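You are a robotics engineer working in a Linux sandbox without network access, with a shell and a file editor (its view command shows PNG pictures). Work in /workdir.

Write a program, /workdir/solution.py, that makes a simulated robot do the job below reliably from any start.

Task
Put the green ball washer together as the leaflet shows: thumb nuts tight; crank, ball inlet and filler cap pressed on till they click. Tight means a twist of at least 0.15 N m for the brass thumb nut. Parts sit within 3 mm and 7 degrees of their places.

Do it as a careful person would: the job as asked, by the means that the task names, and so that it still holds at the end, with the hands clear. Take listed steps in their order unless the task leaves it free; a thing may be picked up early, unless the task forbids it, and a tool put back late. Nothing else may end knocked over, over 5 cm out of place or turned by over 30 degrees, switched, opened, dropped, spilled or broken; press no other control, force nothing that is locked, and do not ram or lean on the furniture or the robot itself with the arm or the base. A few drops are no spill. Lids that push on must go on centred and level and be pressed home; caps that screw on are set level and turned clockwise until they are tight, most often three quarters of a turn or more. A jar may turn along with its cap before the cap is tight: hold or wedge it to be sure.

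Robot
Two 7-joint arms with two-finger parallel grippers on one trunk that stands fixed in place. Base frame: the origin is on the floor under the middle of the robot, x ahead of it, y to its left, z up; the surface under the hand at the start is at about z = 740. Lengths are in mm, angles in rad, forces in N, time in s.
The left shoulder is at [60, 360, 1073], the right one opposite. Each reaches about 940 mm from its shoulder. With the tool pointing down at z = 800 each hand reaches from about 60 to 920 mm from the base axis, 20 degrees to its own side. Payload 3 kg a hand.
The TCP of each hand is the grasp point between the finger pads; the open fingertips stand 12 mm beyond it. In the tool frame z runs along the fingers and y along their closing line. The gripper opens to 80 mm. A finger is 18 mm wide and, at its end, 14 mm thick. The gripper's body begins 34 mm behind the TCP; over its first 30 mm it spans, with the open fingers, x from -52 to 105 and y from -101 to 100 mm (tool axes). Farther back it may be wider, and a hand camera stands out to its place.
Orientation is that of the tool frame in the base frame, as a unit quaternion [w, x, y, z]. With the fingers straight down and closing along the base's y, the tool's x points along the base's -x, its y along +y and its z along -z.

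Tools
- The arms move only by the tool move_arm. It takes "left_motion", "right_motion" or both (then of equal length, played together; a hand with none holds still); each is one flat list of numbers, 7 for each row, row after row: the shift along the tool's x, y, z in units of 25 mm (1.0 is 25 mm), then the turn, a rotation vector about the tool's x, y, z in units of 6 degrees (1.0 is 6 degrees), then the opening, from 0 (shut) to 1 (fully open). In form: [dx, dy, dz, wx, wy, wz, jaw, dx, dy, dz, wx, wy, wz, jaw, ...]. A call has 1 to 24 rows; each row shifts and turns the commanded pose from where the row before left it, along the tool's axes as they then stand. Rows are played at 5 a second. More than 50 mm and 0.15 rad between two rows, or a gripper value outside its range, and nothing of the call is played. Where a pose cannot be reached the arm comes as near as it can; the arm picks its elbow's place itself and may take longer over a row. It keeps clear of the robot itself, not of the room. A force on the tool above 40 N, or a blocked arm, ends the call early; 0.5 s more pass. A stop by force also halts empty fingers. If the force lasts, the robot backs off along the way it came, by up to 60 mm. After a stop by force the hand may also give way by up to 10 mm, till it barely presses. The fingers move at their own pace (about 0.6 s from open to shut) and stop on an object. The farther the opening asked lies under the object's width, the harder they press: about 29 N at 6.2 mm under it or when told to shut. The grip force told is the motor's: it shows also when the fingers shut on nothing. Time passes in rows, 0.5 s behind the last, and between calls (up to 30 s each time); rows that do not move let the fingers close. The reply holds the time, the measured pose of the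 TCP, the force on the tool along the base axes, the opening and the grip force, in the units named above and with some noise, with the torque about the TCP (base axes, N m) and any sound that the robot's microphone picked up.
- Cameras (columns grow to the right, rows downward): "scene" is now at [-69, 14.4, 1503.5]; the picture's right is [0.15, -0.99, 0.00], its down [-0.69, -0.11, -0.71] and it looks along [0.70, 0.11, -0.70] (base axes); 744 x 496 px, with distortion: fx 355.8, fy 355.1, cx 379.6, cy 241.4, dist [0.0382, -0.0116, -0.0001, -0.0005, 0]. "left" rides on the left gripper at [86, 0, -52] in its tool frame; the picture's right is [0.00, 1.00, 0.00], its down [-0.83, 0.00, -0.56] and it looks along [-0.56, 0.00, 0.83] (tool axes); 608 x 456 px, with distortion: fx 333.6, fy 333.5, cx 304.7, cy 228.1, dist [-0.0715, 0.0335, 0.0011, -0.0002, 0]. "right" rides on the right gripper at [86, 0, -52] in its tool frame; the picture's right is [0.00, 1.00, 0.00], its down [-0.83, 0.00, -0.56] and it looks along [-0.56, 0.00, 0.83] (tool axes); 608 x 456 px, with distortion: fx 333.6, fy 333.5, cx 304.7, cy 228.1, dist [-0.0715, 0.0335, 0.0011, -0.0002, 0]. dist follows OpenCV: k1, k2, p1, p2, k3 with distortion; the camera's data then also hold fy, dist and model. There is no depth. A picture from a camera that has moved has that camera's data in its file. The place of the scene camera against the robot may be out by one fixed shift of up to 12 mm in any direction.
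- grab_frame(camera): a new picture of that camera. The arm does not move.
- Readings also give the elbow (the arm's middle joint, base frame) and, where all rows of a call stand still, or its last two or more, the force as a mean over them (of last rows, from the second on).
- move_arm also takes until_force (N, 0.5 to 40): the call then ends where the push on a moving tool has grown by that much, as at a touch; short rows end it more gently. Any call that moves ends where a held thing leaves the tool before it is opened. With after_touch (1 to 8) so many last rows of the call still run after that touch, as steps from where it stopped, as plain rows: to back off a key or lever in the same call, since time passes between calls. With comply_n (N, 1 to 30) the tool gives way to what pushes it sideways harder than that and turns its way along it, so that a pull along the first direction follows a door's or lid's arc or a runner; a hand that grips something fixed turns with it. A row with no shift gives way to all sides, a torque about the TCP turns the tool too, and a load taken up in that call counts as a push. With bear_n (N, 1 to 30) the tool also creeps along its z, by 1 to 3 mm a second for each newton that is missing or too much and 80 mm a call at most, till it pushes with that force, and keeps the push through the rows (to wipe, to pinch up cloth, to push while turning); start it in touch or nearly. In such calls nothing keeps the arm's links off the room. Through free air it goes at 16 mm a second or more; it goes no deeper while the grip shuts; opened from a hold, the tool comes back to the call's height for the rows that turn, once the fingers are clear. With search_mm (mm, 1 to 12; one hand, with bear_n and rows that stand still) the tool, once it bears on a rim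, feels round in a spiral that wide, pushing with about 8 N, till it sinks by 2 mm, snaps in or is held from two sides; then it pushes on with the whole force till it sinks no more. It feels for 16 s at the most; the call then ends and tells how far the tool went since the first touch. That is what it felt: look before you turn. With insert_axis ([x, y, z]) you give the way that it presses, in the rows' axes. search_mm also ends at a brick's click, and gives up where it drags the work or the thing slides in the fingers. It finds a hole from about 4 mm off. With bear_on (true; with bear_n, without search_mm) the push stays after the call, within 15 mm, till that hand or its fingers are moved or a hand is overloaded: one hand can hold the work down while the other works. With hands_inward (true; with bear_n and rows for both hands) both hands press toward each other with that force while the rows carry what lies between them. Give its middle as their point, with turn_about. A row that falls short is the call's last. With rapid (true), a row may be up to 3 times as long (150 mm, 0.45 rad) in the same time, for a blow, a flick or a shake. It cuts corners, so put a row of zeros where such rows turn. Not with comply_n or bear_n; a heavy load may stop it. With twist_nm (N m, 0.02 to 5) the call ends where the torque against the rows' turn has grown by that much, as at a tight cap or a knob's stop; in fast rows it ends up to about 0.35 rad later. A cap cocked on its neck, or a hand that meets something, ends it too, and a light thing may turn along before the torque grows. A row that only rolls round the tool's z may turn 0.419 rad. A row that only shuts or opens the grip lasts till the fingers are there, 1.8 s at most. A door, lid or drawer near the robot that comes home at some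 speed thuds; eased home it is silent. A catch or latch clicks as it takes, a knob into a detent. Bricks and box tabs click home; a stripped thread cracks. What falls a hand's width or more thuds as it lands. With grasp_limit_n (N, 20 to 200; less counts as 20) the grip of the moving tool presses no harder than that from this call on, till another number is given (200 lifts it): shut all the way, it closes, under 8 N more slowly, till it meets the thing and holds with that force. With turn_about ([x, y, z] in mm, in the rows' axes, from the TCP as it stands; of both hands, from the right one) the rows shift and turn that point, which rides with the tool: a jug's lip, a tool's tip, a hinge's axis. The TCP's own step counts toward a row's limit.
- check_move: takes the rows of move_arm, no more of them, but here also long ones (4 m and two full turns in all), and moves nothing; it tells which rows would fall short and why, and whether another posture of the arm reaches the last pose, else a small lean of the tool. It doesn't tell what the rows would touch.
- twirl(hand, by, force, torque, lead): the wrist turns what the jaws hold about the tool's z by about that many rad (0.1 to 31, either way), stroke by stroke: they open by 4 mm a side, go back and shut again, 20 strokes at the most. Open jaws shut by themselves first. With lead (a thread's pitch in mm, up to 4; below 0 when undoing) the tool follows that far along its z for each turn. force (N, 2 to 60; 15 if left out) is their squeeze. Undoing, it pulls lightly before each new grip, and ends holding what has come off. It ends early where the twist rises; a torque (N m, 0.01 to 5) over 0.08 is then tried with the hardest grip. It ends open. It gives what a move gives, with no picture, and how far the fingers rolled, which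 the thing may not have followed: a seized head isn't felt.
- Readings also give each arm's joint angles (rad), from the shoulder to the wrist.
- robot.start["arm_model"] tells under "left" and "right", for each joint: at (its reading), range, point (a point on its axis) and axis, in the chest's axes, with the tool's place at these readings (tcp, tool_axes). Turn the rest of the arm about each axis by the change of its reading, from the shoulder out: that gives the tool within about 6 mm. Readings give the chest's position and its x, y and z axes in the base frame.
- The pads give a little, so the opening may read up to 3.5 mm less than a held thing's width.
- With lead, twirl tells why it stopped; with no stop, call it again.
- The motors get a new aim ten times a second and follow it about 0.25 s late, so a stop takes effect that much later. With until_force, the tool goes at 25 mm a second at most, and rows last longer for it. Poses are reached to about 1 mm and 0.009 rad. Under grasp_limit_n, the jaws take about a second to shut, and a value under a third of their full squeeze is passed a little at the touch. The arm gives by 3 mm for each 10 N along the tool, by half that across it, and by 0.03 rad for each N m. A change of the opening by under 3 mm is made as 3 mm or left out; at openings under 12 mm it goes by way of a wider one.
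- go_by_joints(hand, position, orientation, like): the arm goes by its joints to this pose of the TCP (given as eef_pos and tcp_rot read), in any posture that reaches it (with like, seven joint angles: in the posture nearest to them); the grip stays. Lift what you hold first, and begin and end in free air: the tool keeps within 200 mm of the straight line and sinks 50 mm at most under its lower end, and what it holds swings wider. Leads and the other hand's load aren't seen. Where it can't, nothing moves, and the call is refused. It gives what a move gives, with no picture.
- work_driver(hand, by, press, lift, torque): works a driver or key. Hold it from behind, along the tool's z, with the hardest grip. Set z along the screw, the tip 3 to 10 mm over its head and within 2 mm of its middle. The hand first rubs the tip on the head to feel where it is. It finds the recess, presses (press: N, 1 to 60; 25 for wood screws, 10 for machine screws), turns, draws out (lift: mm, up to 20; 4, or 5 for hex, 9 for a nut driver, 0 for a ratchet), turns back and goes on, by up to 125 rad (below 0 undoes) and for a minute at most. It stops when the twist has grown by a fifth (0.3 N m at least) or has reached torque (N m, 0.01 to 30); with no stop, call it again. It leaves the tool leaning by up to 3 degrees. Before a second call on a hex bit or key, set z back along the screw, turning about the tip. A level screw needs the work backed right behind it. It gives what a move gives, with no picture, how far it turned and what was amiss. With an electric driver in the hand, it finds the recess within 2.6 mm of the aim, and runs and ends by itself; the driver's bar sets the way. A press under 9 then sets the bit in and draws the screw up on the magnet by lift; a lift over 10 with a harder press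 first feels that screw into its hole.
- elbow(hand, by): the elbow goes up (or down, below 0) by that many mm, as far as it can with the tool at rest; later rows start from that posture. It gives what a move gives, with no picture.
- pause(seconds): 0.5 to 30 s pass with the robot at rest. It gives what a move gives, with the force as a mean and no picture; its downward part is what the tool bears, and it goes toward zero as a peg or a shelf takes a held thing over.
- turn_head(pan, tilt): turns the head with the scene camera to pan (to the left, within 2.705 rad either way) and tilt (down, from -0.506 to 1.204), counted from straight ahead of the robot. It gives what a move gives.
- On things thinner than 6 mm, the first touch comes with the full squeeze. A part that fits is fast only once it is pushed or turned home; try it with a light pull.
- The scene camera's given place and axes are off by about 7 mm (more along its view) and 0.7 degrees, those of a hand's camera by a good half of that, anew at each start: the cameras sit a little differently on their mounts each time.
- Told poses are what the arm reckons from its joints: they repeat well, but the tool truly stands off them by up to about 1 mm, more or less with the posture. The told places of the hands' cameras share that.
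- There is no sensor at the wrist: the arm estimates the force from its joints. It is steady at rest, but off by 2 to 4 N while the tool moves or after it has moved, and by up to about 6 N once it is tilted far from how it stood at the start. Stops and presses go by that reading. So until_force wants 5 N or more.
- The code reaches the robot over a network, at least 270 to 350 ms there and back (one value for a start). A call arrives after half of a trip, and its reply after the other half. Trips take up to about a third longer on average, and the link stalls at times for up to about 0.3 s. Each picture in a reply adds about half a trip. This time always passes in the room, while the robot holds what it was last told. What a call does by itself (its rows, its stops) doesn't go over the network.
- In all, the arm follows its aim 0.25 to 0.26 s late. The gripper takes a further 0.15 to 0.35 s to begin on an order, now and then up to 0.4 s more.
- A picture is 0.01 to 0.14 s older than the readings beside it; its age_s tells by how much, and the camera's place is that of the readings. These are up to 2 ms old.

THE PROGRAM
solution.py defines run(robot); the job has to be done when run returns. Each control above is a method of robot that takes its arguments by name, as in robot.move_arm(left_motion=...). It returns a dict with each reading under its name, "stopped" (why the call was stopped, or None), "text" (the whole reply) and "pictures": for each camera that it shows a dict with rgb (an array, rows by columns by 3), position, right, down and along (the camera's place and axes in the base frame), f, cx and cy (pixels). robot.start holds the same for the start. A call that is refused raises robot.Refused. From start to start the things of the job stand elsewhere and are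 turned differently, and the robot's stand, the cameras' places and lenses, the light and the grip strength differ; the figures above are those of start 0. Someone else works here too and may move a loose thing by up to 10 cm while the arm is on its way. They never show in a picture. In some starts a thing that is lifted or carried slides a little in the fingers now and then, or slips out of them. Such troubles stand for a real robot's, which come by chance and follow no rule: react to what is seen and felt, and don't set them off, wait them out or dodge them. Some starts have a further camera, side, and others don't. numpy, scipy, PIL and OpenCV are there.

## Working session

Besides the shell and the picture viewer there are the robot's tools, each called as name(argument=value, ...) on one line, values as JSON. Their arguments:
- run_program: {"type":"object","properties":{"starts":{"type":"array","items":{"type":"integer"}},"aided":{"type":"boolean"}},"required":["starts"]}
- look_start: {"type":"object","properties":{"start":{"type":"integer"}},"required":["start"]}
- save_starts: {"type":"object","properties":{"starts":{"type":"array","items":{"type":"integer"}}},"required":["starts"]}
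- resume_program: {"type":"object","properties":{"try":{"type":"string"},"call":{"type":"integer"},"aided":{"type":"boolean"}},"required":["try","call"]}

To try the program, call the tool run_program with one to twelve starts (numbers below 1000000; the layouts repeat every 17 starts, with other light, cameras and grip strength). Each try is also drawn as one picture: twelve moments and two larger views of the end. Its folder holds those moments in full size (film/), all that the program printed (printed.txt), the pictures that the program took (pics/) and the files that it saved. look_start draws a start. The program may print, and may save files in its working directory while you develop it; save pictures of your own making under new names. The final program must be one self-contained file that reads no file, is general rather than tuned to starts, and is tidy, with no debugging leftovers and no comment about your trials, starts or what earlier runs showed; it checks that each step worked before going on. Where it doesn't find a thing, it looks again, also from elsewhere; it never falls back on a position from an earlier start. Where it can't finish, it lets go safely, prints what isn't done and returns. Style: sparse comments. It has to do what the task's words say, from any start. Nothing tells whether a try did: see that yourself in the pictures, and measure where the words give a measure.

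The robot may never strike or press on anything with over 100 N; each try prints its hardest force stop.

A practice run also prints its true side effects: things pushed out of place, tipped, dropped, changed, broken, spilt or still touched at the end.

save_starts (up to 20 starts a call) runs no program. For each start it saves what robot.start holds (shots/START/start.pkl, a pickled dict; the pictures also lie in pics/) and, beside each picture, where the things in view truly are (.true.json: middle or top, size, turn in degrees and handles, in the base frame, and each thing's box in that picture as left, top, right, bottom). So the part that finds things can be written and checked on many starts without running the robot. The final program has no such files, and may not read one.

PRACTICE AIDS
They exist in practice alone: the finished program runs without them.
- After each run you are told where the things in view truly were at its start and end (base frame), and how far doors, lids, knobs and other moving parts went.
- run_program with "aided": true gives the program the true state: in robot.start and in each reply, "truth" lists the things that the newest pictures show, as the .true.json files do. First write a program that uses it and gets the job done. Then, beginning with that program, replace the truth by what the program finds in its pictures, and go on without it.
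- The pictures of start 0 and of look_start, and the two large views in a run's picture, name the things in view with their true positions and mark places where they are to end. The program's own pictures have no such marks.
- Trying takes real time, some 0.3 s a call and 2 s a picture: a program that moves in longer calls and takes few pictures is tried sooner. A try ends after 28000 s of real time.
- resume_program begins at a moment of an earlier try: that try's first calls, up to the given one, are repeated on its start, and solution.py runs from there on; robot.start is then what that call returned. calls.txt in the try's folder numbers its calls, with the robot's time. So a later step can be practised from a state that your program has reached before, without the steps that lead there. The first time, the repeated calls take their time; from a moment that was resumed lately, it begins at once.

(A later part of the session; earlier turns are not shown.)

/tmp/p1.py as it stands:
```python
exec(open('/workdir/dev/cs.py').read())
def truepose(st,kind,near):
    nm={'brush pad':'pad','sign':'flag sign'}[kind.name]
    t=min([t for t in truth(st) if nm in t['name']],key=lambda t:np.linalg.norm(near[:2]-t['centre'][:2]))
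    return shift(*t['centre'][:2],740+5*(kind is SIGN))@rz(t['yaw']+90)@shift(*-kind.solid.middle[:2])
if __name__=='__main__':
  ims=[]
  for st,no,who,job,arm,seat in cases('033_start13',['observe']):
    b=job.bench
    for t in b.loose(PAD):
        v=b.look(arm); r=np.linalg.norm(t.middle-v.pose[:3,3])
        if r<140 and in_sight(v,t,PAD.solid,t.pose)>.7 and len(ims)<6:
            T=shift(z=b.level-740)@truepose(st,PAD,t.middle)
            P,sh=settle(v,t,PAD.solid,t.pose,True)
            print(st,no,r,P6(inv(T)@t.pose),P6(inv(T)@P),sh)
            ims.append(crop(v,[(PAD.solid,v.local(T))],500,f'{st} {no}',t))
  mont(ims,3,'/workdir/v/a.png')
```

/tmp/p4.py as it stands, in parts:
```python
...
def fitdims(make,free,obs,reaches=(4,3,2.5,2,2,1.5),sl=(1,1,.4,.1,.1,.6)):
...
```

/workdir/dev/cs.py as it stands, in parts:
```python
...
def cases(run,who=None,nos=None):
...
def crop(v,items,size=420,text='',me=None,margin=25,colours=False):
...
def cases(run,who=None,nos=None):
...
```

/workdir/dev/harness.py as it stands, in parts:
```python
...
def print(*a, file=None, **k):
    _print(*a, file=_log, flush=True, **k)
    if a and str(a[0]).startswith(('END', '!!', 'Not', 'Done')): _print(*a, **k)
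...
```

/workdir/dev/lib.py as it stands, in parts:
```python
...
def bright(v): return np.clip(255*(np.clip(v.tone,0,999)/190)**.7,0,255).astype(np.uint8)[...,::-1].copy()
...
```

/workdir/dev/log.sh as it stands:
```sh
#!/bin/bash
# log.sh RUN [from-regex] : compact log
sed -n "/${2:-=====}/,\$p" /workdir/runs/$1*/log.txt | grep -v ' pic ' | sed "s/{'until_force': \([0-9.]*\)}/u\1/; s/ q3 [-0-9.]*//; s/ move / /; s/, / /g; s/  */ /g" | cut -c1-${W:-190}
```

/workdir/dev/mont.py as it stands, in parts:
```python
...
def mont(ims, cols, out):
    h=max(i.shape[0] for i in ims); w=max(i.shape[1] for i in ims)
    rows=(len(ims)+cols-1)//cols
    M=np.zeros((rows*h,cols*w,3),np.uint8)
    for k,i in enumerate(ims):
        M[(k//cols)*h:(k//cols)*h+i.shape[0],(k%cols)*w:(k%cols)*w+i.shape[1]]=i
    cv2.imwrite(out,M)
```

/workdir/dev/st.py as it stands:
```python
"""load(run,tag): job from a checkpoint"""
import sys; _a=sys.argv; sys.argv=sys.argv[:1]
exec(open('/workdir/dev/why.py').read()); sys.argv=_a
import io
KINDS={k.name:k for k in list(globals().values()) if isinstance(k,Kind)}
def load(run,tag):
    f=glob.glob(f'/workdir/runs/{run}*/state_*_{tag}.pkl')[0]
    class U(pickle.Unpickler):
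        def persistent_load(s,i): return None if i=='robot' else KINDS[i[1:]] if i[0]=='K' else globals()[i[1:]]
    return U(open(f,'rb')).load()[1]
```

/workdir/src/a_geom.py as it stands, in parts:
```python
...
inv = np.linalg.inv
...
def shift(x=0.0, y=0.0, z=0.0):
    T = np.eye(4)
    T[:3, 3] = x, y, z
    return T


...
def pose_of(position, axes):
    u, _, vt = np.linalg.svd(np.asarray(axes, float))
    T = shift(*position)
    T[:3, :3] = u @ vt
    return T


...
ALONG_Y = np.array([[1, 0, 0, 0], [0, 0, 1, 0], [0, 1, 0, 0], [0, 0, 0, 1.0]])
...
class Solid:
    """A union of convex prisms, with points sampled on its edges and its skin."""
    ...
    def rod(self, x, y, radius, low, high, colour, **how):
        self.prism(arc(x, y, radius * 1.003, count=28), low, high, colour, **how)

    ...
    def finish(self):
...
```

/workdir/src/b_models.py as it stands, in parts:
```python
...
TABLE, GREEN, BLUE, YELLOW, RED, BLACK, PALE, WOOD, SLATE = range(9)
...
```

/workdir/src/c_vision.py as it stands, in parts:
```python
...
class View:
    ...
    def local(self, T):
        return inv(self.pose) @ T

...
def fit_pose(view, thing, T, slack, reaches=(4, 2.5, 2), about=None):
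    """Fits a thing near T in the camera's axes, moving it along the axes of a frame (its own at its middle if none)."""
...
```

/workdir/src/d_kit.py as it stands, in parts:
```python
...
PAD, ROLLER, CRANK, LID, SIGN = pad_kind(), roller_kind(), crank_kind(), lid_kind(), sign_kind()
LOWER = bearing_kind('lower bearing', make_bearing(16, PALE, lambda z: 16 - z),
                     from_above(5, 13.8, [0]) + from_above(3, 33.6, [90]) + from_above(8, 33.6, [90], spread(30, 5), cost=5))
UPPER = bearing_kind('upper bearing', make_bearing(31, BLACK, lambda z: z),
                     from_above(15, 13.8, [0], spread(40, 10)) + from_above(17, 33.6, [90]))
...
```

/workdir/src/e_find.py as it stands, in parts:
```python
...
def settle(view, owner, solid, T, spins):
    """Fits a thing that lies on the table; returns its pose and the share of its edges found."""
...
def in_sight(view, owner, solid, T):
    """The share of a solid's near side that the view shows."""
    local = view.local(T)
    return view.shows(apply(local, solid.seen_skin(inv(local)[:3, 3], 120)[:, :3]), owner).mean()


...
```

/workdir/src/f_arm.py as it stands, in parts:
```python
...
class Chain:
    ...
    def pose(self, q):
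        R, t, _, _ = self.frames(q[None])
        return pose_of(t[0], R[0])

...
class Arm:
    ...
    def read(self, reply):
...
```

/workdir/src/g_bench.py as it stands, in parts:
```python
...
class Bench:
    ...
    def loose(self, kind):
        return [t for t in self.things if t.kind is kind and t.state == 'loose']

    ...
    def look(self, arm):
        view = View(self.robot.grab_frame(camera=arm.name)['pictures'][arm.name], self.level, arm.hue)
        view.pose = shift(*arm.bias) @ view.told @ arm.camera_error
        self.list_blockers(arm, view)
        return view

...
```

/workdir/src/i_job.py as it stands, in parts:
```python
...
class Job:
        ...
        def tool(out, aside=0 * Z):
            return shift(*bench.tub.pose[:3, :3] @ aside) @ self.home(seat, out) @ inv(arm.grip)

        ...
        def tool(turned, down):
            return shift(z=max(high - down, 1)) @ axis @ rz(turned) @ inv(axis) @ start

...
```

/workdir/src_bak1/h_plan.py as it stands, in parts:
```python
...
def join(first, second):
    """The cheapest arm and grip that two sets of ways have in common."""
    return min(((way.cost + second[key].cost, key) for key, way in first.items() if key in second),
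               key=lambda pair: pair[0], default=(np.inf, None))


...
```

```bash
cd /workdir; export OMP_NUM_THREADS=1 OPENBLAS_NUM_THREADS=1; cat > /tmp/b1.py <<'E'
exec(open('/workdir/dev/cs.py').read())
ims=[]
for run in ('034_start158','034_start149'):
  for st,no,who,job,arm,seat in cases(run,['observe']):
    b=job.bench
    for t in b.loose(UPPER)+b.loose(LOWER):
        if t.kind in b.upset:
            v=b.look(arm); r=np.linalg.norm(t.middle-v.pose[:3,3])
            if r<200 and in_sight(v,t,t.kind.solid,t.pose)>.7 and (t.kind is LOWER or st==158):
                P,sh=settle(v,t,t.kind.solid,t.pose,True)
                ims.append(crop(v,[(t.kind.solid,v.local(P))],250,f'{st} {no} up{np.round(P[2,:3]).astype(int)} {sh:.2f}',t,margin=8))
mont(ims[:24],6,'/workdir/v/a.png')
E
python3 /tmp/b1.py
```

```text
(no output)
```

View /workdir/v/a.png

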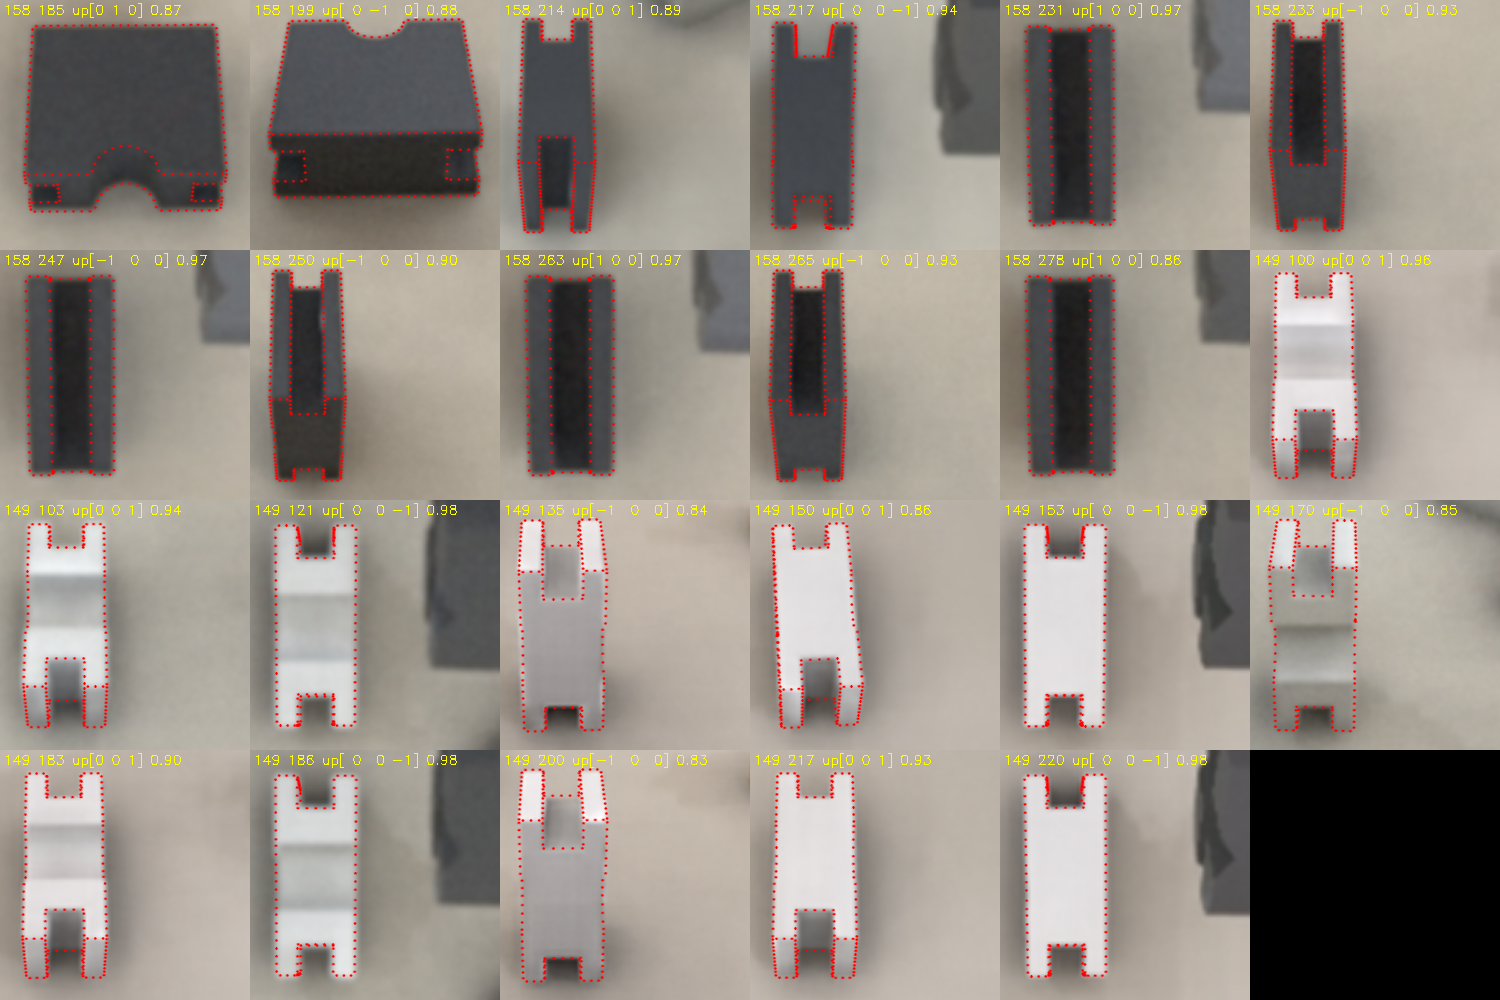

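```bash
cd /workdir; W=175 dev/log.sh 034_start130 "right lower" | grep -vE "^ #.* (n[0-9]+) .*g0\.[0-9] *$" | sed -n '1,95p' | grep -vE "fit |observe|spot"
```

```text
===== right lower bearing
PLAN right lower bearing 1.3s cost 5.7 right w13.8 tool [644.2 -170.1 757.7 | -0.0 -0.0 -20.9] -> [720.1 -2.1 809.8 | 0.0 -0.0 0.1]
 #83 196s r n17 [643.9 -169.8 758.2] F[0.6 -0.3 -0.8] o26.0 g0.1 u10 
 #84 197s r n1 [643.8 -169.9 758.3] F[0.7 -0.3 -0.7] o13.4 g42.1 
 #86 201s r n12 [643.3 -169.7 867.0] F[0.4 -0.9 -0.7] o13.4 g41.8 
 #88 205s r n12 [719.7 -2.0 886.1] F[1.5 -0.9 -0.2] o13.4 g42.2 
 #89 207s r n4 [720.3 -2.3 868.2] F[-0.4 -1.3 -0.5] o13.4 g42.0 u12.0 
 washer [-0.36 -0.26 0. ] [0.66]
 #91 209s r n2 [720.0 -2.2 862.0] F[-0.9 0.7 -0.8] o13.4 g42.1 
 #92 210s r n14 [720.3 -2.3 855.1] F[-2.1 0.3 -1.9] o13.4 g41.6 u8 stopped in row 4 (right hand): TOUCH
 rise 1 left 44.8
 #93 220s r n3 [719.2 -3.3 810.3] F[1.3 0.0 -0.9] o13.4 g42.1 {'bear_n': 6 'search_mm': 3 'insert_axis': [0.006017332356230789 -0.001347315340142828 0.9999809880456172]} the r
 SEARCHED [-0.83 -0.9 -0. ]
 #94 221s r n1 [719.4 -3.2 811.2] F[-0.1 0.1 -2.6] o13.4 g42.0 u8 
 washer [-0.13 -0.18 0. ] [0.71]
 seated 1.86 [-0.2 -0.2 0.4 | 0.4 -0.1 -0.1] False [1.84]
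===== left lower bearing
PLAN left lower bearing 3.8s cost 47.7 right w36.02681058572748 skewed STOPOVER tool [823.3 -55.6 760.0 | 30.1 21.8 -105.0] -> [582.9 -117.8 760.0 | 4.2 31.8 -14.6]
 #99 237s r n9 [823.1 -55.7 842.0] F[-0.4 1.4 -1.9] o48.4 g0.0 u12.0 
Trouble: there is no room to take the lower bearing.
PLAN left lower bearing 3.4s cost 48.8 right w36.32338365901747 skewed STOPOVER tool [824.5 -55.7 760.0 | 32.3 20.2 -112.5] -> [582.9 -117.8 760.0 | -6.3 31.6 21.9]
 #102 248s r n9 [824.6 -55.9 841.7] F[-0.6 1.1 -2.2] o48.4 g0.1 u12.0 
 #105 254s r n17 [824.5 -55.4 760.0] F[1.1 0.2 -1.3] o48.4 g0.0 u10 
 #106 256s r n1 [824.5 -55.3 760.0] F[1.2 0.2 -1.1] o35.4 g41.9 
 #107 259s r n12 [824.4 -55.0 865.9] F[0.8 0.5 -1.7] o35.4 g42.1 
 #108 265s r n24 [588.4 -117.1 885.8] F[0.5 -0.1 2.0] o35.4 g42.2 
 #109 266s r n1 [582.8 -117.2 886.4] F[0.0 1.2 0.4] o35.4 g41.5 
 #110 268s r n7 [582.5 -117.9 854.7] F[0.6 -0.8 1.2] o35.4 g42.3 u12.0 
 #112 274s r n19 [582.9 -116.9 763.0] F[1.0 1.0 1.9] o35.4 g42.2 u10 
 #113 275s r n4 [583.2 -117.2 760.1] F[0.7 -0.9 3.8] o35.5 g41.8 u6 
PLAN left lower bearing 1.2s cost 2.3 left w13.8 tool [582.9 -117.8 757.8 | -0.0 -0.0 -45.0] -> [719.4 102.4 809.8 | 0.0 -0.0 0.1]
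 #120 297s l n17 [583.0 -115.9 756.2] F[0.1 -0.3 1.1] o26.2 g0.0 u10 
 #121 299s l n1 [582.9 -115.9 756.4] F[0.0 -0.2 1.1] o13.4 g42.4 
 #123 302s l n12 [582.6 -116.1 866.1] F[0.0 -0.2 -1.0] o13.4 g42.2 
 #125 309s l n24 [719.0 102.7 899.0] F[1.2 -0.3 0.0] o13.4 g41.8 
 #126 311s l n7 [719.3 102.6 865.7] F[0.8 -0.7 -0.2] o13.4 g42.0 u12.0 
 washer [0.57 0.41 0. ] [0.76]
 #128 313s l n2 [719.4 102.6 859.1] F[0.5 -1.1 -0.2] o13.4 g42.5 
 #129 315s l n3 [719.8 102.8 858.9] F[0.8 -0.6 -0.7] o13.4 g42.4 
 #130 318s l n13 [719.5 103.0 809.8] F[-0.1 -1.0 0.4] o13.4 g42.0 u8 
 rise 2.0 left 1.4
 washer [-0.26 -0.23 -0.06] [0.72]
 seated 1.89 [-0.1 0.5 -0.0 | -0.0 0.2 -0.1] False [1.83]
===== roller
PLAN roller 0.1s cost 3.0 right w44 tool [814.4 -167.1 791.0 | -1.2 -10.0 -14.0] -> [720.2 50.1 826.7 | 0.0 -0.0 0.1]
 #138 338s r n11 [815.2 -166.6 791.8] F[-0.3 -0.2 0.9] o56.5 g0.8 u10 
 #139 340s r n1 [815.2 -166.4 791.6] F[-0.1 0.2 0.6] o43.8 g42.0 
 #141 344s r n10 [814.9 -167.2 866.3] F[-0.4 0.2 -2.6] o44.0 g41.9 
 #143 349s r n17 [722.3 49.9 916.1] F[-1.2 1.7 -1.1] o44.0 g42.3 
 #144 351s r n9 [722.9 49.1 875.4] F[0.3 -0.1 -2.4] o44.0 g42.1 u12.0 
 washer [ 0.07 -0.3 -0. ] [0.75]
 #146 353s r n2 [722.9 49.2 868.4] F[0.6 0.6 -1.3] o44.0 g42.1 
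 #147 355s r n3 [722.6 48.9 868.4] F[-0.6 0.5 -0.7] o44.0 g42.0 
 #148 356s r n3 [722.4 48.8 868.7] F[-0.7 0.3 -1.9] o44.0 g42.2 
 #149 358s r n3 [722.2 50.1 868.3] F[0.6 0.3 -0.5] o44.0 g41.5 
 #150 361s r n10 [721.6 49.8 835.2] F[-0.8 -0.1 -1.5] o44.0 g42.0 u8 
 rise 8 left 8.2
 washer [-0.15 0.08 0.01] [0.75]
 seated 1.13 [0.6 -0.9 -1.4 | 0.5 -0.1 0.3] False [1.03 0.92 0.96]
 washer [-0.03 0.05 0.01] [0.79]
 seated 1.21 [-0.1 -0.0 -1.1 | 0.0 0.0 -0.6] False [1.1 1. 1.06]
 washer [ 0.29 0.12 -0.1 ] [0.75]
 seated 1.16 [0.2 0.4 0.5 | -0.9 -0.0 -0.3] False [1.04 1.09 1.03]
 washer [-0.3 -0.33 0.1 ] [0.66]
 seated 1.1 [-0.1 0.7 6.0 | -1.0 -0.0 0.5] False [1.04 0.97 1.05]
Trouble: the roller is not in its seat.
```

```bash
cd /workdir; export OMP_NUM_THREADS=1 OPENBLAS_NUM_THREADS=1; W=175 dev/log.sh 034_start130 "= roller" | sed -n '1,32p' | grep -E "fit |#14|#15[0-3]"; cat > /tmp/b2.py <<'E'
exec(open('/workdir/dev/cs.py').read())
ims=[]
for st,no,who,job,arm,seat in cases('034_start130',['inspect','enter']):
    b=job.bench
    if no>130 or no<100 and no>88:
        v=b.look(arm); im=bright(v)[::-1,::-1].copy(); cv2.putText(im,f'{no}',(3,20),0,.7,(0,255,255),2); ims.append(cv2.resize(im,None,fx=.8,fy=.8))
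mont(ims[:9],3,'/workdir/v/a.png')
E
python3 /tmp/b2.py
```

```text
 fit roller [-0.9 0.5 0.1 | 0.2 -0.0 0.2] share 0.55 like 0.97
 #141 344s r n10 [814.9 -167.2 866.3] F[-0.4 0.2 -2.6] o44.0 g41.9 
 fit roller [0.0 0.2 -0.0 | 0.2 -0.0 0.2] share 0.59 like 0.92
 #143 349s r n17 [722.3 49.9 916.1] F[-1.2 1.7 -1.1] o44.0 g42.3 
 #144 351s r n9 [722.9 49.1 875.4] F[0.3 -0.1 -2.4] o44.0 g42.1 u12.0 
 fit roller [-0.1 -0.1 -0.0 | 0.0 -0.1 0.2] share 0.64 like 0.88
 #146 353s r n2 [722.9 49.2 868.4] F[0.6 0.6 -1.3] o44.0 g42.1 
 #147 355s r n3 [722.6 48.9 868.4] F[-0.6 0.5 -0.7] o44.0 g42.0 
 #148 356s r n3 [722.4 48.8 868.7] F[-0.7 0.3 -1.9] o44.0 g42.2 
 #149 358s r n3 [722.2 50.1 868.3] F[0.6 0.3 -0.5] o44.0 g41.5 
 #150 361s r n10 [721.6 49.8 835.2] F[-0.8 -0.1 -1.5] o44.0 g42.0 u8 
 #151 362s r n1 [721.7 49.7 835.5] F[0.9 -1.2 -0.9] o50.0 g0.0 
 #152 365s r n9 [721.5 49.6 890.4] F[0.2 0.9 -1.7] o50.0 g0.0 
```

View /workdir/v/a.png

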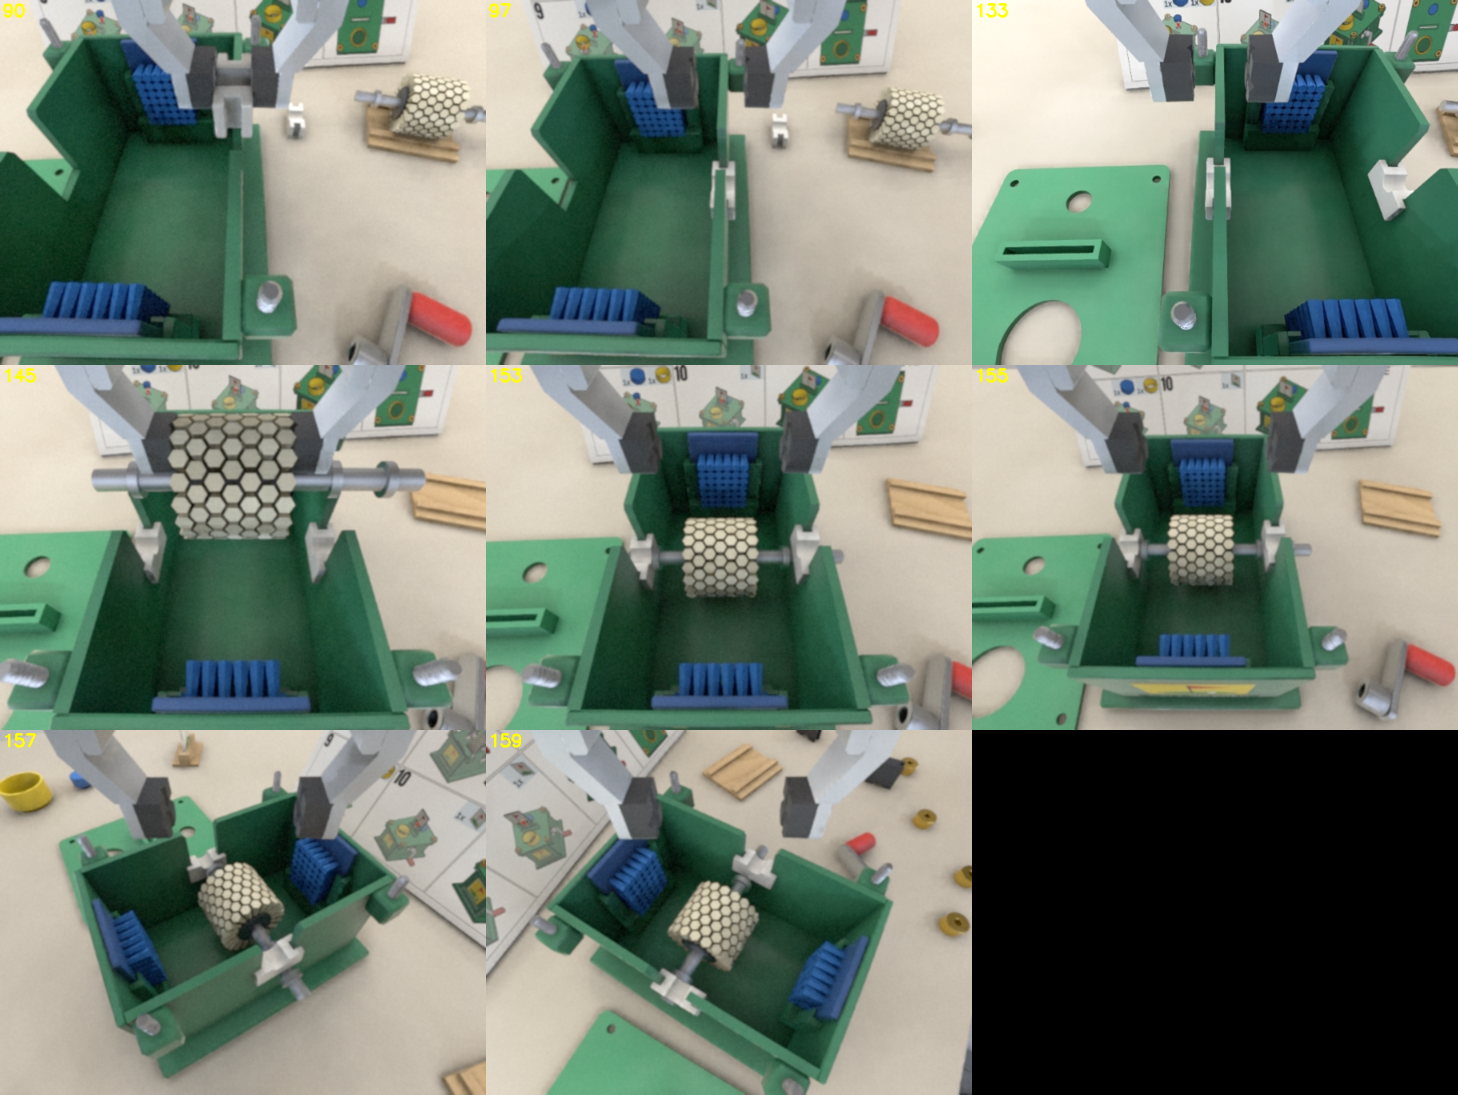

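```bash
cd /workdir; for d in runs/02[6-9]* runs/03[0-4]*; do [ -f $d/log.txt ] && echo "$(basename $d) $(sed -n '/===== roller/,/===== right upper/p' $d/log.txt | grep -E 'rise|SEARCHED|seated|Trouble' | sed 's/False.*//; s/  */ /g' | tr '\n' ';' | cut -c1-230)"; done; W=150 dev/log.sh 032_start114 "= roller" | sed -n '1,26p' | tail -14
```

```text
026_start0 
027_start103  rise 0.0 left 5.1; SEARCHED [ -0.57 0.84 -11.01]; seated 0.81 [0.3 -0.5 -1.1 | 0.1 -0.0 0.2] ; seated 0.95 [-0.1 0.4 -0.2 | 0.1 -0.0 0.1] ; seated 1.15 [0.0 0.2 -0.7 | -0.8 0.0 -0.2] ;
027_start104  rise 0.0 left 0.6; seated 1.65 [0.0 -0.1 -0.6 | 0.3 -0.1 -0.3] ;
027_start105  rise 0.0 left 0.1; seated 1.64 [-0.0 0.3 -1.0 | 0.2 -0.0 -0.1] ;
027_start106 
027_start107  rise 0.0 left -0.8; seated 1.53 [0.2 -1.1 -1.6 | 0.4 -0.1 -0.0] ;
027_start108 
027_start109  rise 0.0 left -0.4; seated 1.48 [0.0 -0.9 -1.2 | 0.3 -0.0 0.1] ;
027_start110 
027_start111 Trouble: there is no way to bring the roller to its seat.;Trouble: there is no way to bring the roller to its seat.;Trouble: there is no way to bring the roller to its seat.;Trouble: there is no way to bring the roller to its seat
027_start112  rise 0.0 left 0.6; seated 1.58 [0.5 -0.1 -1.1 | 0.2 -0.0 0.2] ;
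028_start105 
029_start104 
030_start107 
031_start115 
031_start117  rise 1 left 4.7; rise 1 left 3.1; seated 1.52 [-0.2 0.1 -1.2 | 0.2 -0.0 -0.1] ;
031_start118  rise 1 left 1.4; seated 1.56 [-0.1 -1.3 -0.3 | 0.2 -0.1 0.0] ;
031_start119 
031_start120  rise 1 left 1.6; seated 1.64 [0.2 -0.6 0.3 | 0.4 -0.1 0.0] ;
031_start121  rise 1 left 0.8; seated 1.51 [-0.1 -0.8 -1.2 | 0.5 -0.0 0.1] ;
031_start122  rise 1 left 0.8; seated 1.57 [0.2 0.7 -1.2 | 0.6 -0.1 0.6] ;
031_start123  rise 2.0 left 2.0; seated 1.57 [0.2 -0.2 -1.3 | 0.4 -0.1 0.2] ;
031_start124 Trouble: the hand met something at the roller.; rise 4.0 left 3.9; seated 1.07 [0.0 0.4 1.5 | -0.2 0.1 -0.8] ; seated 1.17 [-0.5 0.1 -0.0 | 1.3 0.0 0.4] ; seated 1.41 [-0.3 0.4 -3.2 | 0.1 -0.0 -0.3] ;
031_start125  rise 1 left 1.5; seated 1.47 [-0.2 -0.3 0.4 | 0.2 -0.1 0.2] ;
031_start126  rise 1 left 1.9; seated 1.53 [0.4 -1.2 -0.8 | 0.3 -0.0 -0.1] ;
031_start127  rise 1 left 4.3; rise 1 left 2.2; seated 1.51 [-0.1 0.3 -1.3 | 0.4 -0.0 0.1] ;
032_start113  rise 1 left 1.3; seated 1.56 [0.4 -0.9 -0.5 | 0.2 0.0 0.1] ;
032_start114  rise 1 left 3.6; rise 4.0 left 3.9; seated 1.04 [0.0 -0.0 0.9 | -0.2 -0.0 -0.5] ; seated 1.19 [0.4 1.1 -1.3 | -1.4 0.0 0.0] ; seated 1.56 [-0.9 0.9 -3.8 | -1.1 -0.1 2.1] ;
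032_start116  rise 1 left 0.6; seated 1.6 [0.4 0.4 -1.0 | 0.3 -0.0 0.2] ;
032_start128  rise 1 left 0.4; seated 1.62 [0.1 0.1 -0.5 | 0.2 -0.1 -0.0] ;
032_start129  rise 1 left 2.9; seated 1.51 [-0.5 -0.2 -2.2 | 0.3 -0.1 -0.3] ;
032_start132  rise 1 left 1.5; seated 1.59 [0.5 -0.0 -1.1 | 0.3 -0.0 0.1] ;
032_start134  rise 1 left 1.7; seated 1.55 [0.2 -0.8 -0.5 | 0.2 -0.0 0.2] ;
032_start135  rise 1 left 1.4; seated 1.61 [-0.0 0.0 -1.1 | 0.1 -0.1 -0.0] ;
032_start136  rise 1 left 1.7; seated 1.56 [-0.1 0.5 -0.5 | 0.2 -0.1 0.1] ;
032_start137  rise 1 left 1.6; seated 1.56 [0.4 -0.8 -0.4 | 0.4 -0.1 0.1] ;
032_start139  rise 1 left 2.2; seated 1.63 [-0.1 -1.3 -0.9 | 0.1 -0.1 -0.2] ;
032_start141  rise 1 left 0.6; seated 1.65 [0.3 -0.0 -0.2 | 0.3 -0.0 0.3] ;
033_start114  rise 8 left 7.2; seated 1.64 [-0.5 -0.2 0.1 | 0.2 0.0 0.2] ;
033_start128  rise 8 left 7.9; seated 1.64 [-0.1 0.8 -1.3 | 0.3 0.1 0.5] ;
033_start132  rise 8 left 8.8; seated 1.41 [-0.2 -1.1 -1.2 | 0.3 -0.0 -0.4] ;
033_start137  rise 8 left 8.1; seated 1.55 [-0.4 -0.7 2.2 | -1.9 -0.1 0.2] ;Trouble: the roller does not sit right.; rise 8 left 7.8; seated 1.55 [0.4 0.0 -0.7 | 0.4 -0.0 0.8] ;
033_start141  rise 8 left 8.0; seated 1.66 [0.3 0.2 -0.3 | 0.1 -0.1 -0.0] ;
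033_start142  rise 8 left 7.8; seated 1.57 [-0.2 -0.5 -0.8 | 0.3 -0.1 0.3] ;
033_start143  rise 8.0 left 7.8; seated 1.56 [-1.2 -0.5 -1.4 | 0.1 0.0 0.2] ;
033_start144  rise 8 left 8.1; seated 1.56 [0.2 -0.4 -1.3 | 0.2 -0.1 0.3] ;Trouble: the sign slipped out of the fingers.;
033_start146  rise 8 left 8.6; seated 1.62 [-0.1 -0.5 -0.2 | 0.2 0.0 -0.6] ;Trouble: the sign slipped out of the fingers.;
033_start147  rise 8 left 8.2; seated 1.48 [-0.5 -0.6 -1.0 | 0.3 0.0 -0.1] ;
033_start150  rise 8 left 7.8; seated 1.6 [0.5 -0.7 -0.7 | 0.3 0.0 0.2] ;
033_start152  rise 8 left 8.5; seated 1.54 [-0.5 0.4 -2.0 | 0.3 -0.1 0.1] ;
034_start130  rise 8 left 8.2; seated 1.13 [0.6 -0.9 -1.4 | 0.5 -0.1 0.3] ; seated 1.21 [-0.1 -0.0 -1.1 | 0.0 0.0 -0.6] ; seated 1.16 [0.2 0.4 0.5 | -0.9 -0.0 -0.3] ; seated 1.1 [-0.1 0.7 6.0 | -1.0 -0.0 0.5] ;Trouble: the roller is not in its
034_start131  rise 8.0 left 9.4; seated 1.52 [-1.2 0.4 -1.6 | 0.1 0.1 -0.2] ;
034_start133  rise 8 left 8.2; seated 1.55 [0.6 -0.8 -0.8 | 0.3 -0.0 0.1] ;
034_start138  rise 8 left 8.7; seated 1.57 [-0.4 -0.3 -1.6 | 0.2 -0.0 0.4] ;
034_start140  rise 8 left 7.8; seated 1.55 [-0.3 0.1 -1.2 | 0.2 0.0 -0.1] ;
034_start145  rise 8 left 8.0; seated 1.56 [0.1 0.1 -1.0 | 0.3 -0.1 0.7] ;
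034_start149 
034_start151  rise 8 left 9.0; seated 1.61 [0.0 -0.7 -2.3 | 0.3 -0.0 0.1] ;
034_start153  rise 8 left 8.0; seated 1.58 [-0.1 0.0 -0.3 | 0.2 -0.0 0.1] ;
034_start154 
034_start156  rise 8 left 8.2; seated 1.55 [-0.4 -0.9 -0.2 | 0.3 -0.0 -0.1] ;
034_start158  rise 8 left 8.5; seated 1.59 [-0.2 -0.7 -0.9 | 0.4 -0.0 -0.2] ;
 spot roller [ 821.7 -111.4 772. ] up [0 0 1] yaw -24 0.85+0.80 vis 1.00 range 205 next [0 0 1] 0.78+0.65
 observe 1.0s bear0.0 bear0.7 nut0.0 +roller 
PLAN roller 0.1s cost 9.4 left w44 tool [815.1 -97.1 786.2 | -8.5 -39.4 -23.4] -> [710.4 151.2 825.9 | 0.0 -0.0 0.1]
 #225 604s r n20 [429.7 -470.6 1019.7] F[1.8 1.6 0.4] o80.0 g0.0 
 #226 610s l n23 [814.6 -97.3 851.7] F[2.2 -2.3 -0.7] o56.3 g0.1 
 #227 611s l n3 [815.3 -97.8 840.3] F[3.1 -2.7 0.4] o56.3 g0.0 u12.0 
 observe 0.2s roll0.8 
 #229 613s l n1 [814.6 -96.8 839.6] F[3.4 -3.1 0.0] o56.3 g0.0 
 #230 616s l n11 [814.3 -96.8 785.7] F[1.6 -2.2 1.6] o56.3 g0.1 u10 
 #231 617s l n1 [814.2 -96.3 785.1] F[2.6 -3.4 0.3] o43.8 g43.0 
 fit roller [2.0 0.0 -1.7 | 0.6 0.0 -0.4] share 0.45 like 0.95
 #233 621s l n10 [814.4 -96.8 865.3] F[2.5 -2.2 -2.1] o44.1 g43.2 
 fit roller [0.3 -0.2 -0.2 | 0.1 0.0 -0.2] share 0.37 like 0.98
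 #235 626s l n18 [706.8 151.1 913.2] F[1.8 -2.3 -1.3] o44.1 g43.1 
```

```bash
cd /workdir; export OMP_NUM_THREADS=1 OPENBLAS_NUM_THREADS=1; cat > /tmp/r1.py <<'E'
exec(open('/workdir/dev/cs.py').read())
ims=[]
for run in ('034_start130','034_start131','033_start137','033_start114'):
  for st,no,who,job,arm,seat in cases(run,['enter']):
    if arm.held.kind is ROLLER:
        v=job.bench.look(arm); T=inv(arm.mount)@arm.grip
        im=crop(v,[(ROLLER.solid,T)],750,f'{st} {no}',arm.held,margin=8)
        ims.append(im[:400]); break
mont(ims,2,'/workdir/v/a.png')
E
python3 /tmp/r1.py
```

```text
(no output)
```

View /workdir/v/a.png

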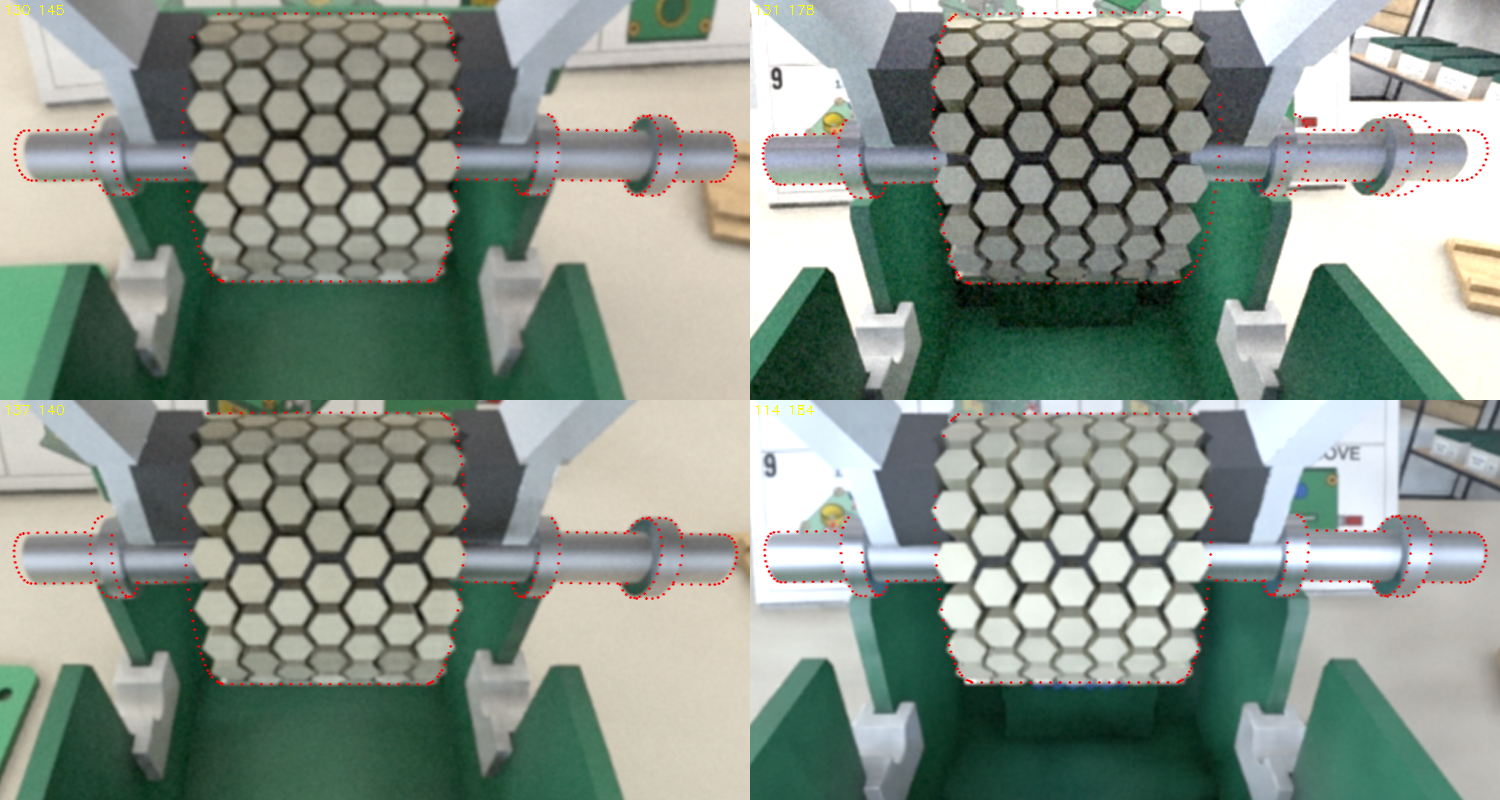

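```bash
cd /workdir; export OMP_NUM_THREADS=1 OPENBLAS_NUM_THREADS=1; cat > /tmp/r2.py <<'E'
exec(open('/tmp/p4.py').read().split("if __name__")[0])
import collections
np.set_printoptions(precision=1)
res=collections.defaultdict(list); first={}; obs=[]
for run in ('033','034'):
  for st,no,who,job,arm,seat in cases(run,['enter','fetch']):
    if arm.held and arm.held.kind is ROLLER:
        v=job.bench.look(arm); thing=arm.held; solid=thing.kind.solid; tool=inv(arm.mount)
        if who=='fetch' and arm.first_look is None: first[st]=arm.grip
        up, was = inv(v.pose)[:3, 2], tool @ first[st]
        about = pose_of(was[:3,3], np.c_[np.cross(tool[:3, 1], up), tool[:3, 1], up])
        fs=[fit_pose(v,thing,about@shift(z=z)@inv(about)@was,(2,.7,2,.6,.01,.6),(7,5,3,2,2),about@shift(z=z)) for z in (0,-2,-4)]
        T,sh=max(fs,key=lambda f:f[1])
        res[run,st,arm.name[0]].append(f'{(inv(about)@T)[:3,3]} {sh:.2f}')
        if who=='fetch' and arm.first_look is None: obs.append((st,no,v,thing,v.pose@about@shift(*(inv(about)@T)[:2,3])@inv(about)@was,None))
for k,l in res.items(): print(*k,' | '.join(l))
def mk(a=-81.5,b=61,r=5,c1=42.3,c2=-42.3,c3=-66.3,cr=8,cw=2.1,R=25.7,W=22,bev=.3):
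    s = Solid(2.0, bev)
    for low, high in ((a, -22), (22, b)): s.rod(0, 0, r, low, high, PALE, T=ALONG_Y)
    for y in (c1,c2,c3): s.rod(0, 0, cr, y - cw, y + cw, PALE, T=ALONG_Y)
    s.rod(0, 0, R, -W, W, PALE, T=ALONG_Y, bevel=1.5)
    return s.finish()
fitdims(mk,['a','b','r','c1','c2','c3','cr','cw','R','W','bev'],obs,(6,5,4,3,2,2),sl=(.7,.3,.7,.3,.01,.5))
E
python3 /tmp/r2.py
```

```text
Traceback (most recent call last):
  File "/tmp/r2.py", line 1, in <module>
    exec(open('/tmp/p4.py').read().split("if __name__")[0])
    ~~~~^^^^^^^^^^^^^^^^^^^^^^^^^^^^^^^^^^^^^^^^^^^^^^^^^^^
  File "<string>", line 1
    exec(open('/tmp/p1.py').read().split("
                                         ^
SyntaxError: unterminated string literal (detected at line 1)
```

```bash
cd /workdir; export OMP_NUM_THREADS=1 OPENBLAS_NUM_THREADS=1; python3 - <<'E'
s=open('/tmp/p4.py').read()
body=s.split('\n',1)[1].split("if __name__")[0]
open('/workdir/dev/dims2.py','w').write(open('/tmp/p1.py').read().split("if __name__")[0]+body)
r=open('/tmp/r2.py').read().split('\n',1)[1]
open('/tmp/r2.py','w').write("exec(open('/workdir/dev/dims2.py').read())\n"+r)
E
python3 /tmp/r2.py
```

```text
033 114 r [ 0.8 -0.1 -0.1] 0.71 | [ 0.9 -0.1 -0.1] 0.73 | [ 0.7 -0.1  0. ] 0.78
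033 128 l [ 0.5 -0.  -0.7] 0.78 | [ 0.5 -0.  -0.7] 0.79 | [ 0.4 -0.  -0.7] 0.78
033 132 r [ 0.7 -0.1 -0.9] 0.78 | [ 0.8 -0.  -0.8] 0.75 | [ 0.4 -0.1 -1.2] 0.77
033 137 r [ 1.  -0.1 -0.8] 0.76 | [ 0.9 -0.1 -0.8] 0.77 | [ 0.6 -0.2 -0.9] 0.77 | [ 0.7 -0.3 -0.6] 0.80 | [ 0.7 -0.3 -0.6] 0.77 | [ 0.6 -0.2 -0.7] 0.77
033 141 r [ 1.2 -0.1 -0.2] 0.80 | [ 1.2 -0.1 -0.4] 0.81 | [ 0.5 -0.2 -6.1] 0.75 | [ 1.2 -0.2 -6. ] 0.75
033 142 r [ 2.3 -0.1 -1. ] 0.81 | [ 2.3 -0.1 -1.1] 0.81 | [ 1.5 -0.2 -2.1] 0.81
033 143 r [ 0.8 -0.  -1.6] 0.79 | [ 0.8 -0.  -1.7] 0.80 | [ 1.3 -0.  -1.2] 0.80
033 144 r [ 1.2 -0.2 -1.2] 0.78 | [ 1.1 -0.2 -1.1] 0.78 | [ 1.2 -0.1 -1.2] 0.73
033 146 r [ 0.6 -0.1 -0.2] 0.78 | [ 0.6 -0.1 -0.2] 0.79 | [ 0.5 -0.1 -0.4] 0.82
033 147 r [ 1.7 -0.1 -0.9] 0.78 | [ 1.6 -0.1 -0.9] 0.79 | [ 1.5 -0.1 -1.3] 0.79
033 150 l [ 1.7 -0.1 -1.1] 0.74 | [ 1.7 -0.2 -1.1] 0.76 | [ 0.6 -0.3 -2. ] 0.78
033 152 r [ 1.1 -0.1 -0.9] 0.81 | [ 1.  -0.1 -0.8] 0.80 | [ 0.9 -0.1 -1. ] 0.82
034 130 r [ 0.5 -0.1 -1. ] 0.78 | [ 0.4 -0.1 -0.9] 0.77 | [ 0.2 -0.2 -1.1] 0.78
034 131 r [ 1.8 -0.2 -1.1] 0.82 | [ 1.8 -0.1 -1.2] 0.80 | [ 1.8 -0.2 -1.2] 0.81
034 133 l [ 1.4  0.1 -0.4] 0.75 | [ 1.5  0.2 -0.5] 0.78 | [ 0.8  0.  -1.4] 0.83
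034 138 r [ 0.4 -0.2 -0.7] 0.77 | [ 0.4 -0.2 -0.7] 0.79 | [ 0.3 -0.1 -0.8] 0.73
034 140 r [ 1.1 -0.2 -0.8] 0.79 | [ 1.  -0.1 -0.8] 0.76 | [ 0.7 -0.2 -1.2] 0.77
034 145 l [ 0.6 -0.1 -0.7] 0.81 | [ 0.6 -0.1 -0.7] 0.77 | [ 0.5 -0.1 -0.8] 0.76
034 151 r [ 1.3 -0.2 -0.8] 0.81 | [ 1.2 -0.2 -0.8] 0.78 | [ 1.1 -0.2 -1.1] 0.81
034 153 r [ 0.1 -0.1 -0.4] 0.77 | [ 0.  -0.2 -0.3] 0.75 | [-0.  -0.1 -0.5] 0.80
034 156 r [ 0.8 -0.1 -1. ] 0.82 | [ 0.7 -0.1 -1. ] 0.82 | [ 0.7 -0.  -1.1] 0.85
034 158 r [ 2.  -0.1 -0.9] 0.78 | [ 2.  -0.  -1.1] 0.82 | [ 1.4 -0.  -1.8] 0.82
a=-80.63(0.14), b=60.94(0.11), r=4.92(0.01), c1=42.22(0.07), c2=-42.17(0.07), c3=-65.78(0.10), cr=7.92(0.02), cw=2.06(0.03), R=25.80(0.04), W=21.54(0.03), bev=0.08(0.10) med 0.219 view mean [-0.44  0.04 -0.53  0.01 -0.   -0.03] sd [0.19 0.05 0.34 0.12 0.   0.14]
```

```bash
cd /workdir; ls; wc -l src/*; ls runs 2>/dev/null | tail -5
```

```text
dev
log.txt
pics
runs
shots
solution.py
src
src_bak1
src_bak2
src_bak3
src_bak4
src_bak5
src_bak6
src_bak7
src_bak8
start0
v
   237 src/a_geom.py
   174 src/b_models.py
   218 src/c_vision.py
   195 src/d_kit.py
   201 src/e_find.py
   184 src/f_arm.py
   392 src/g_bench.py
   160 src/h_plan.py
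   458 src/i_job.py
  2219 total
034_start151
034_start153
034_start154
034_start156
034_start158
```

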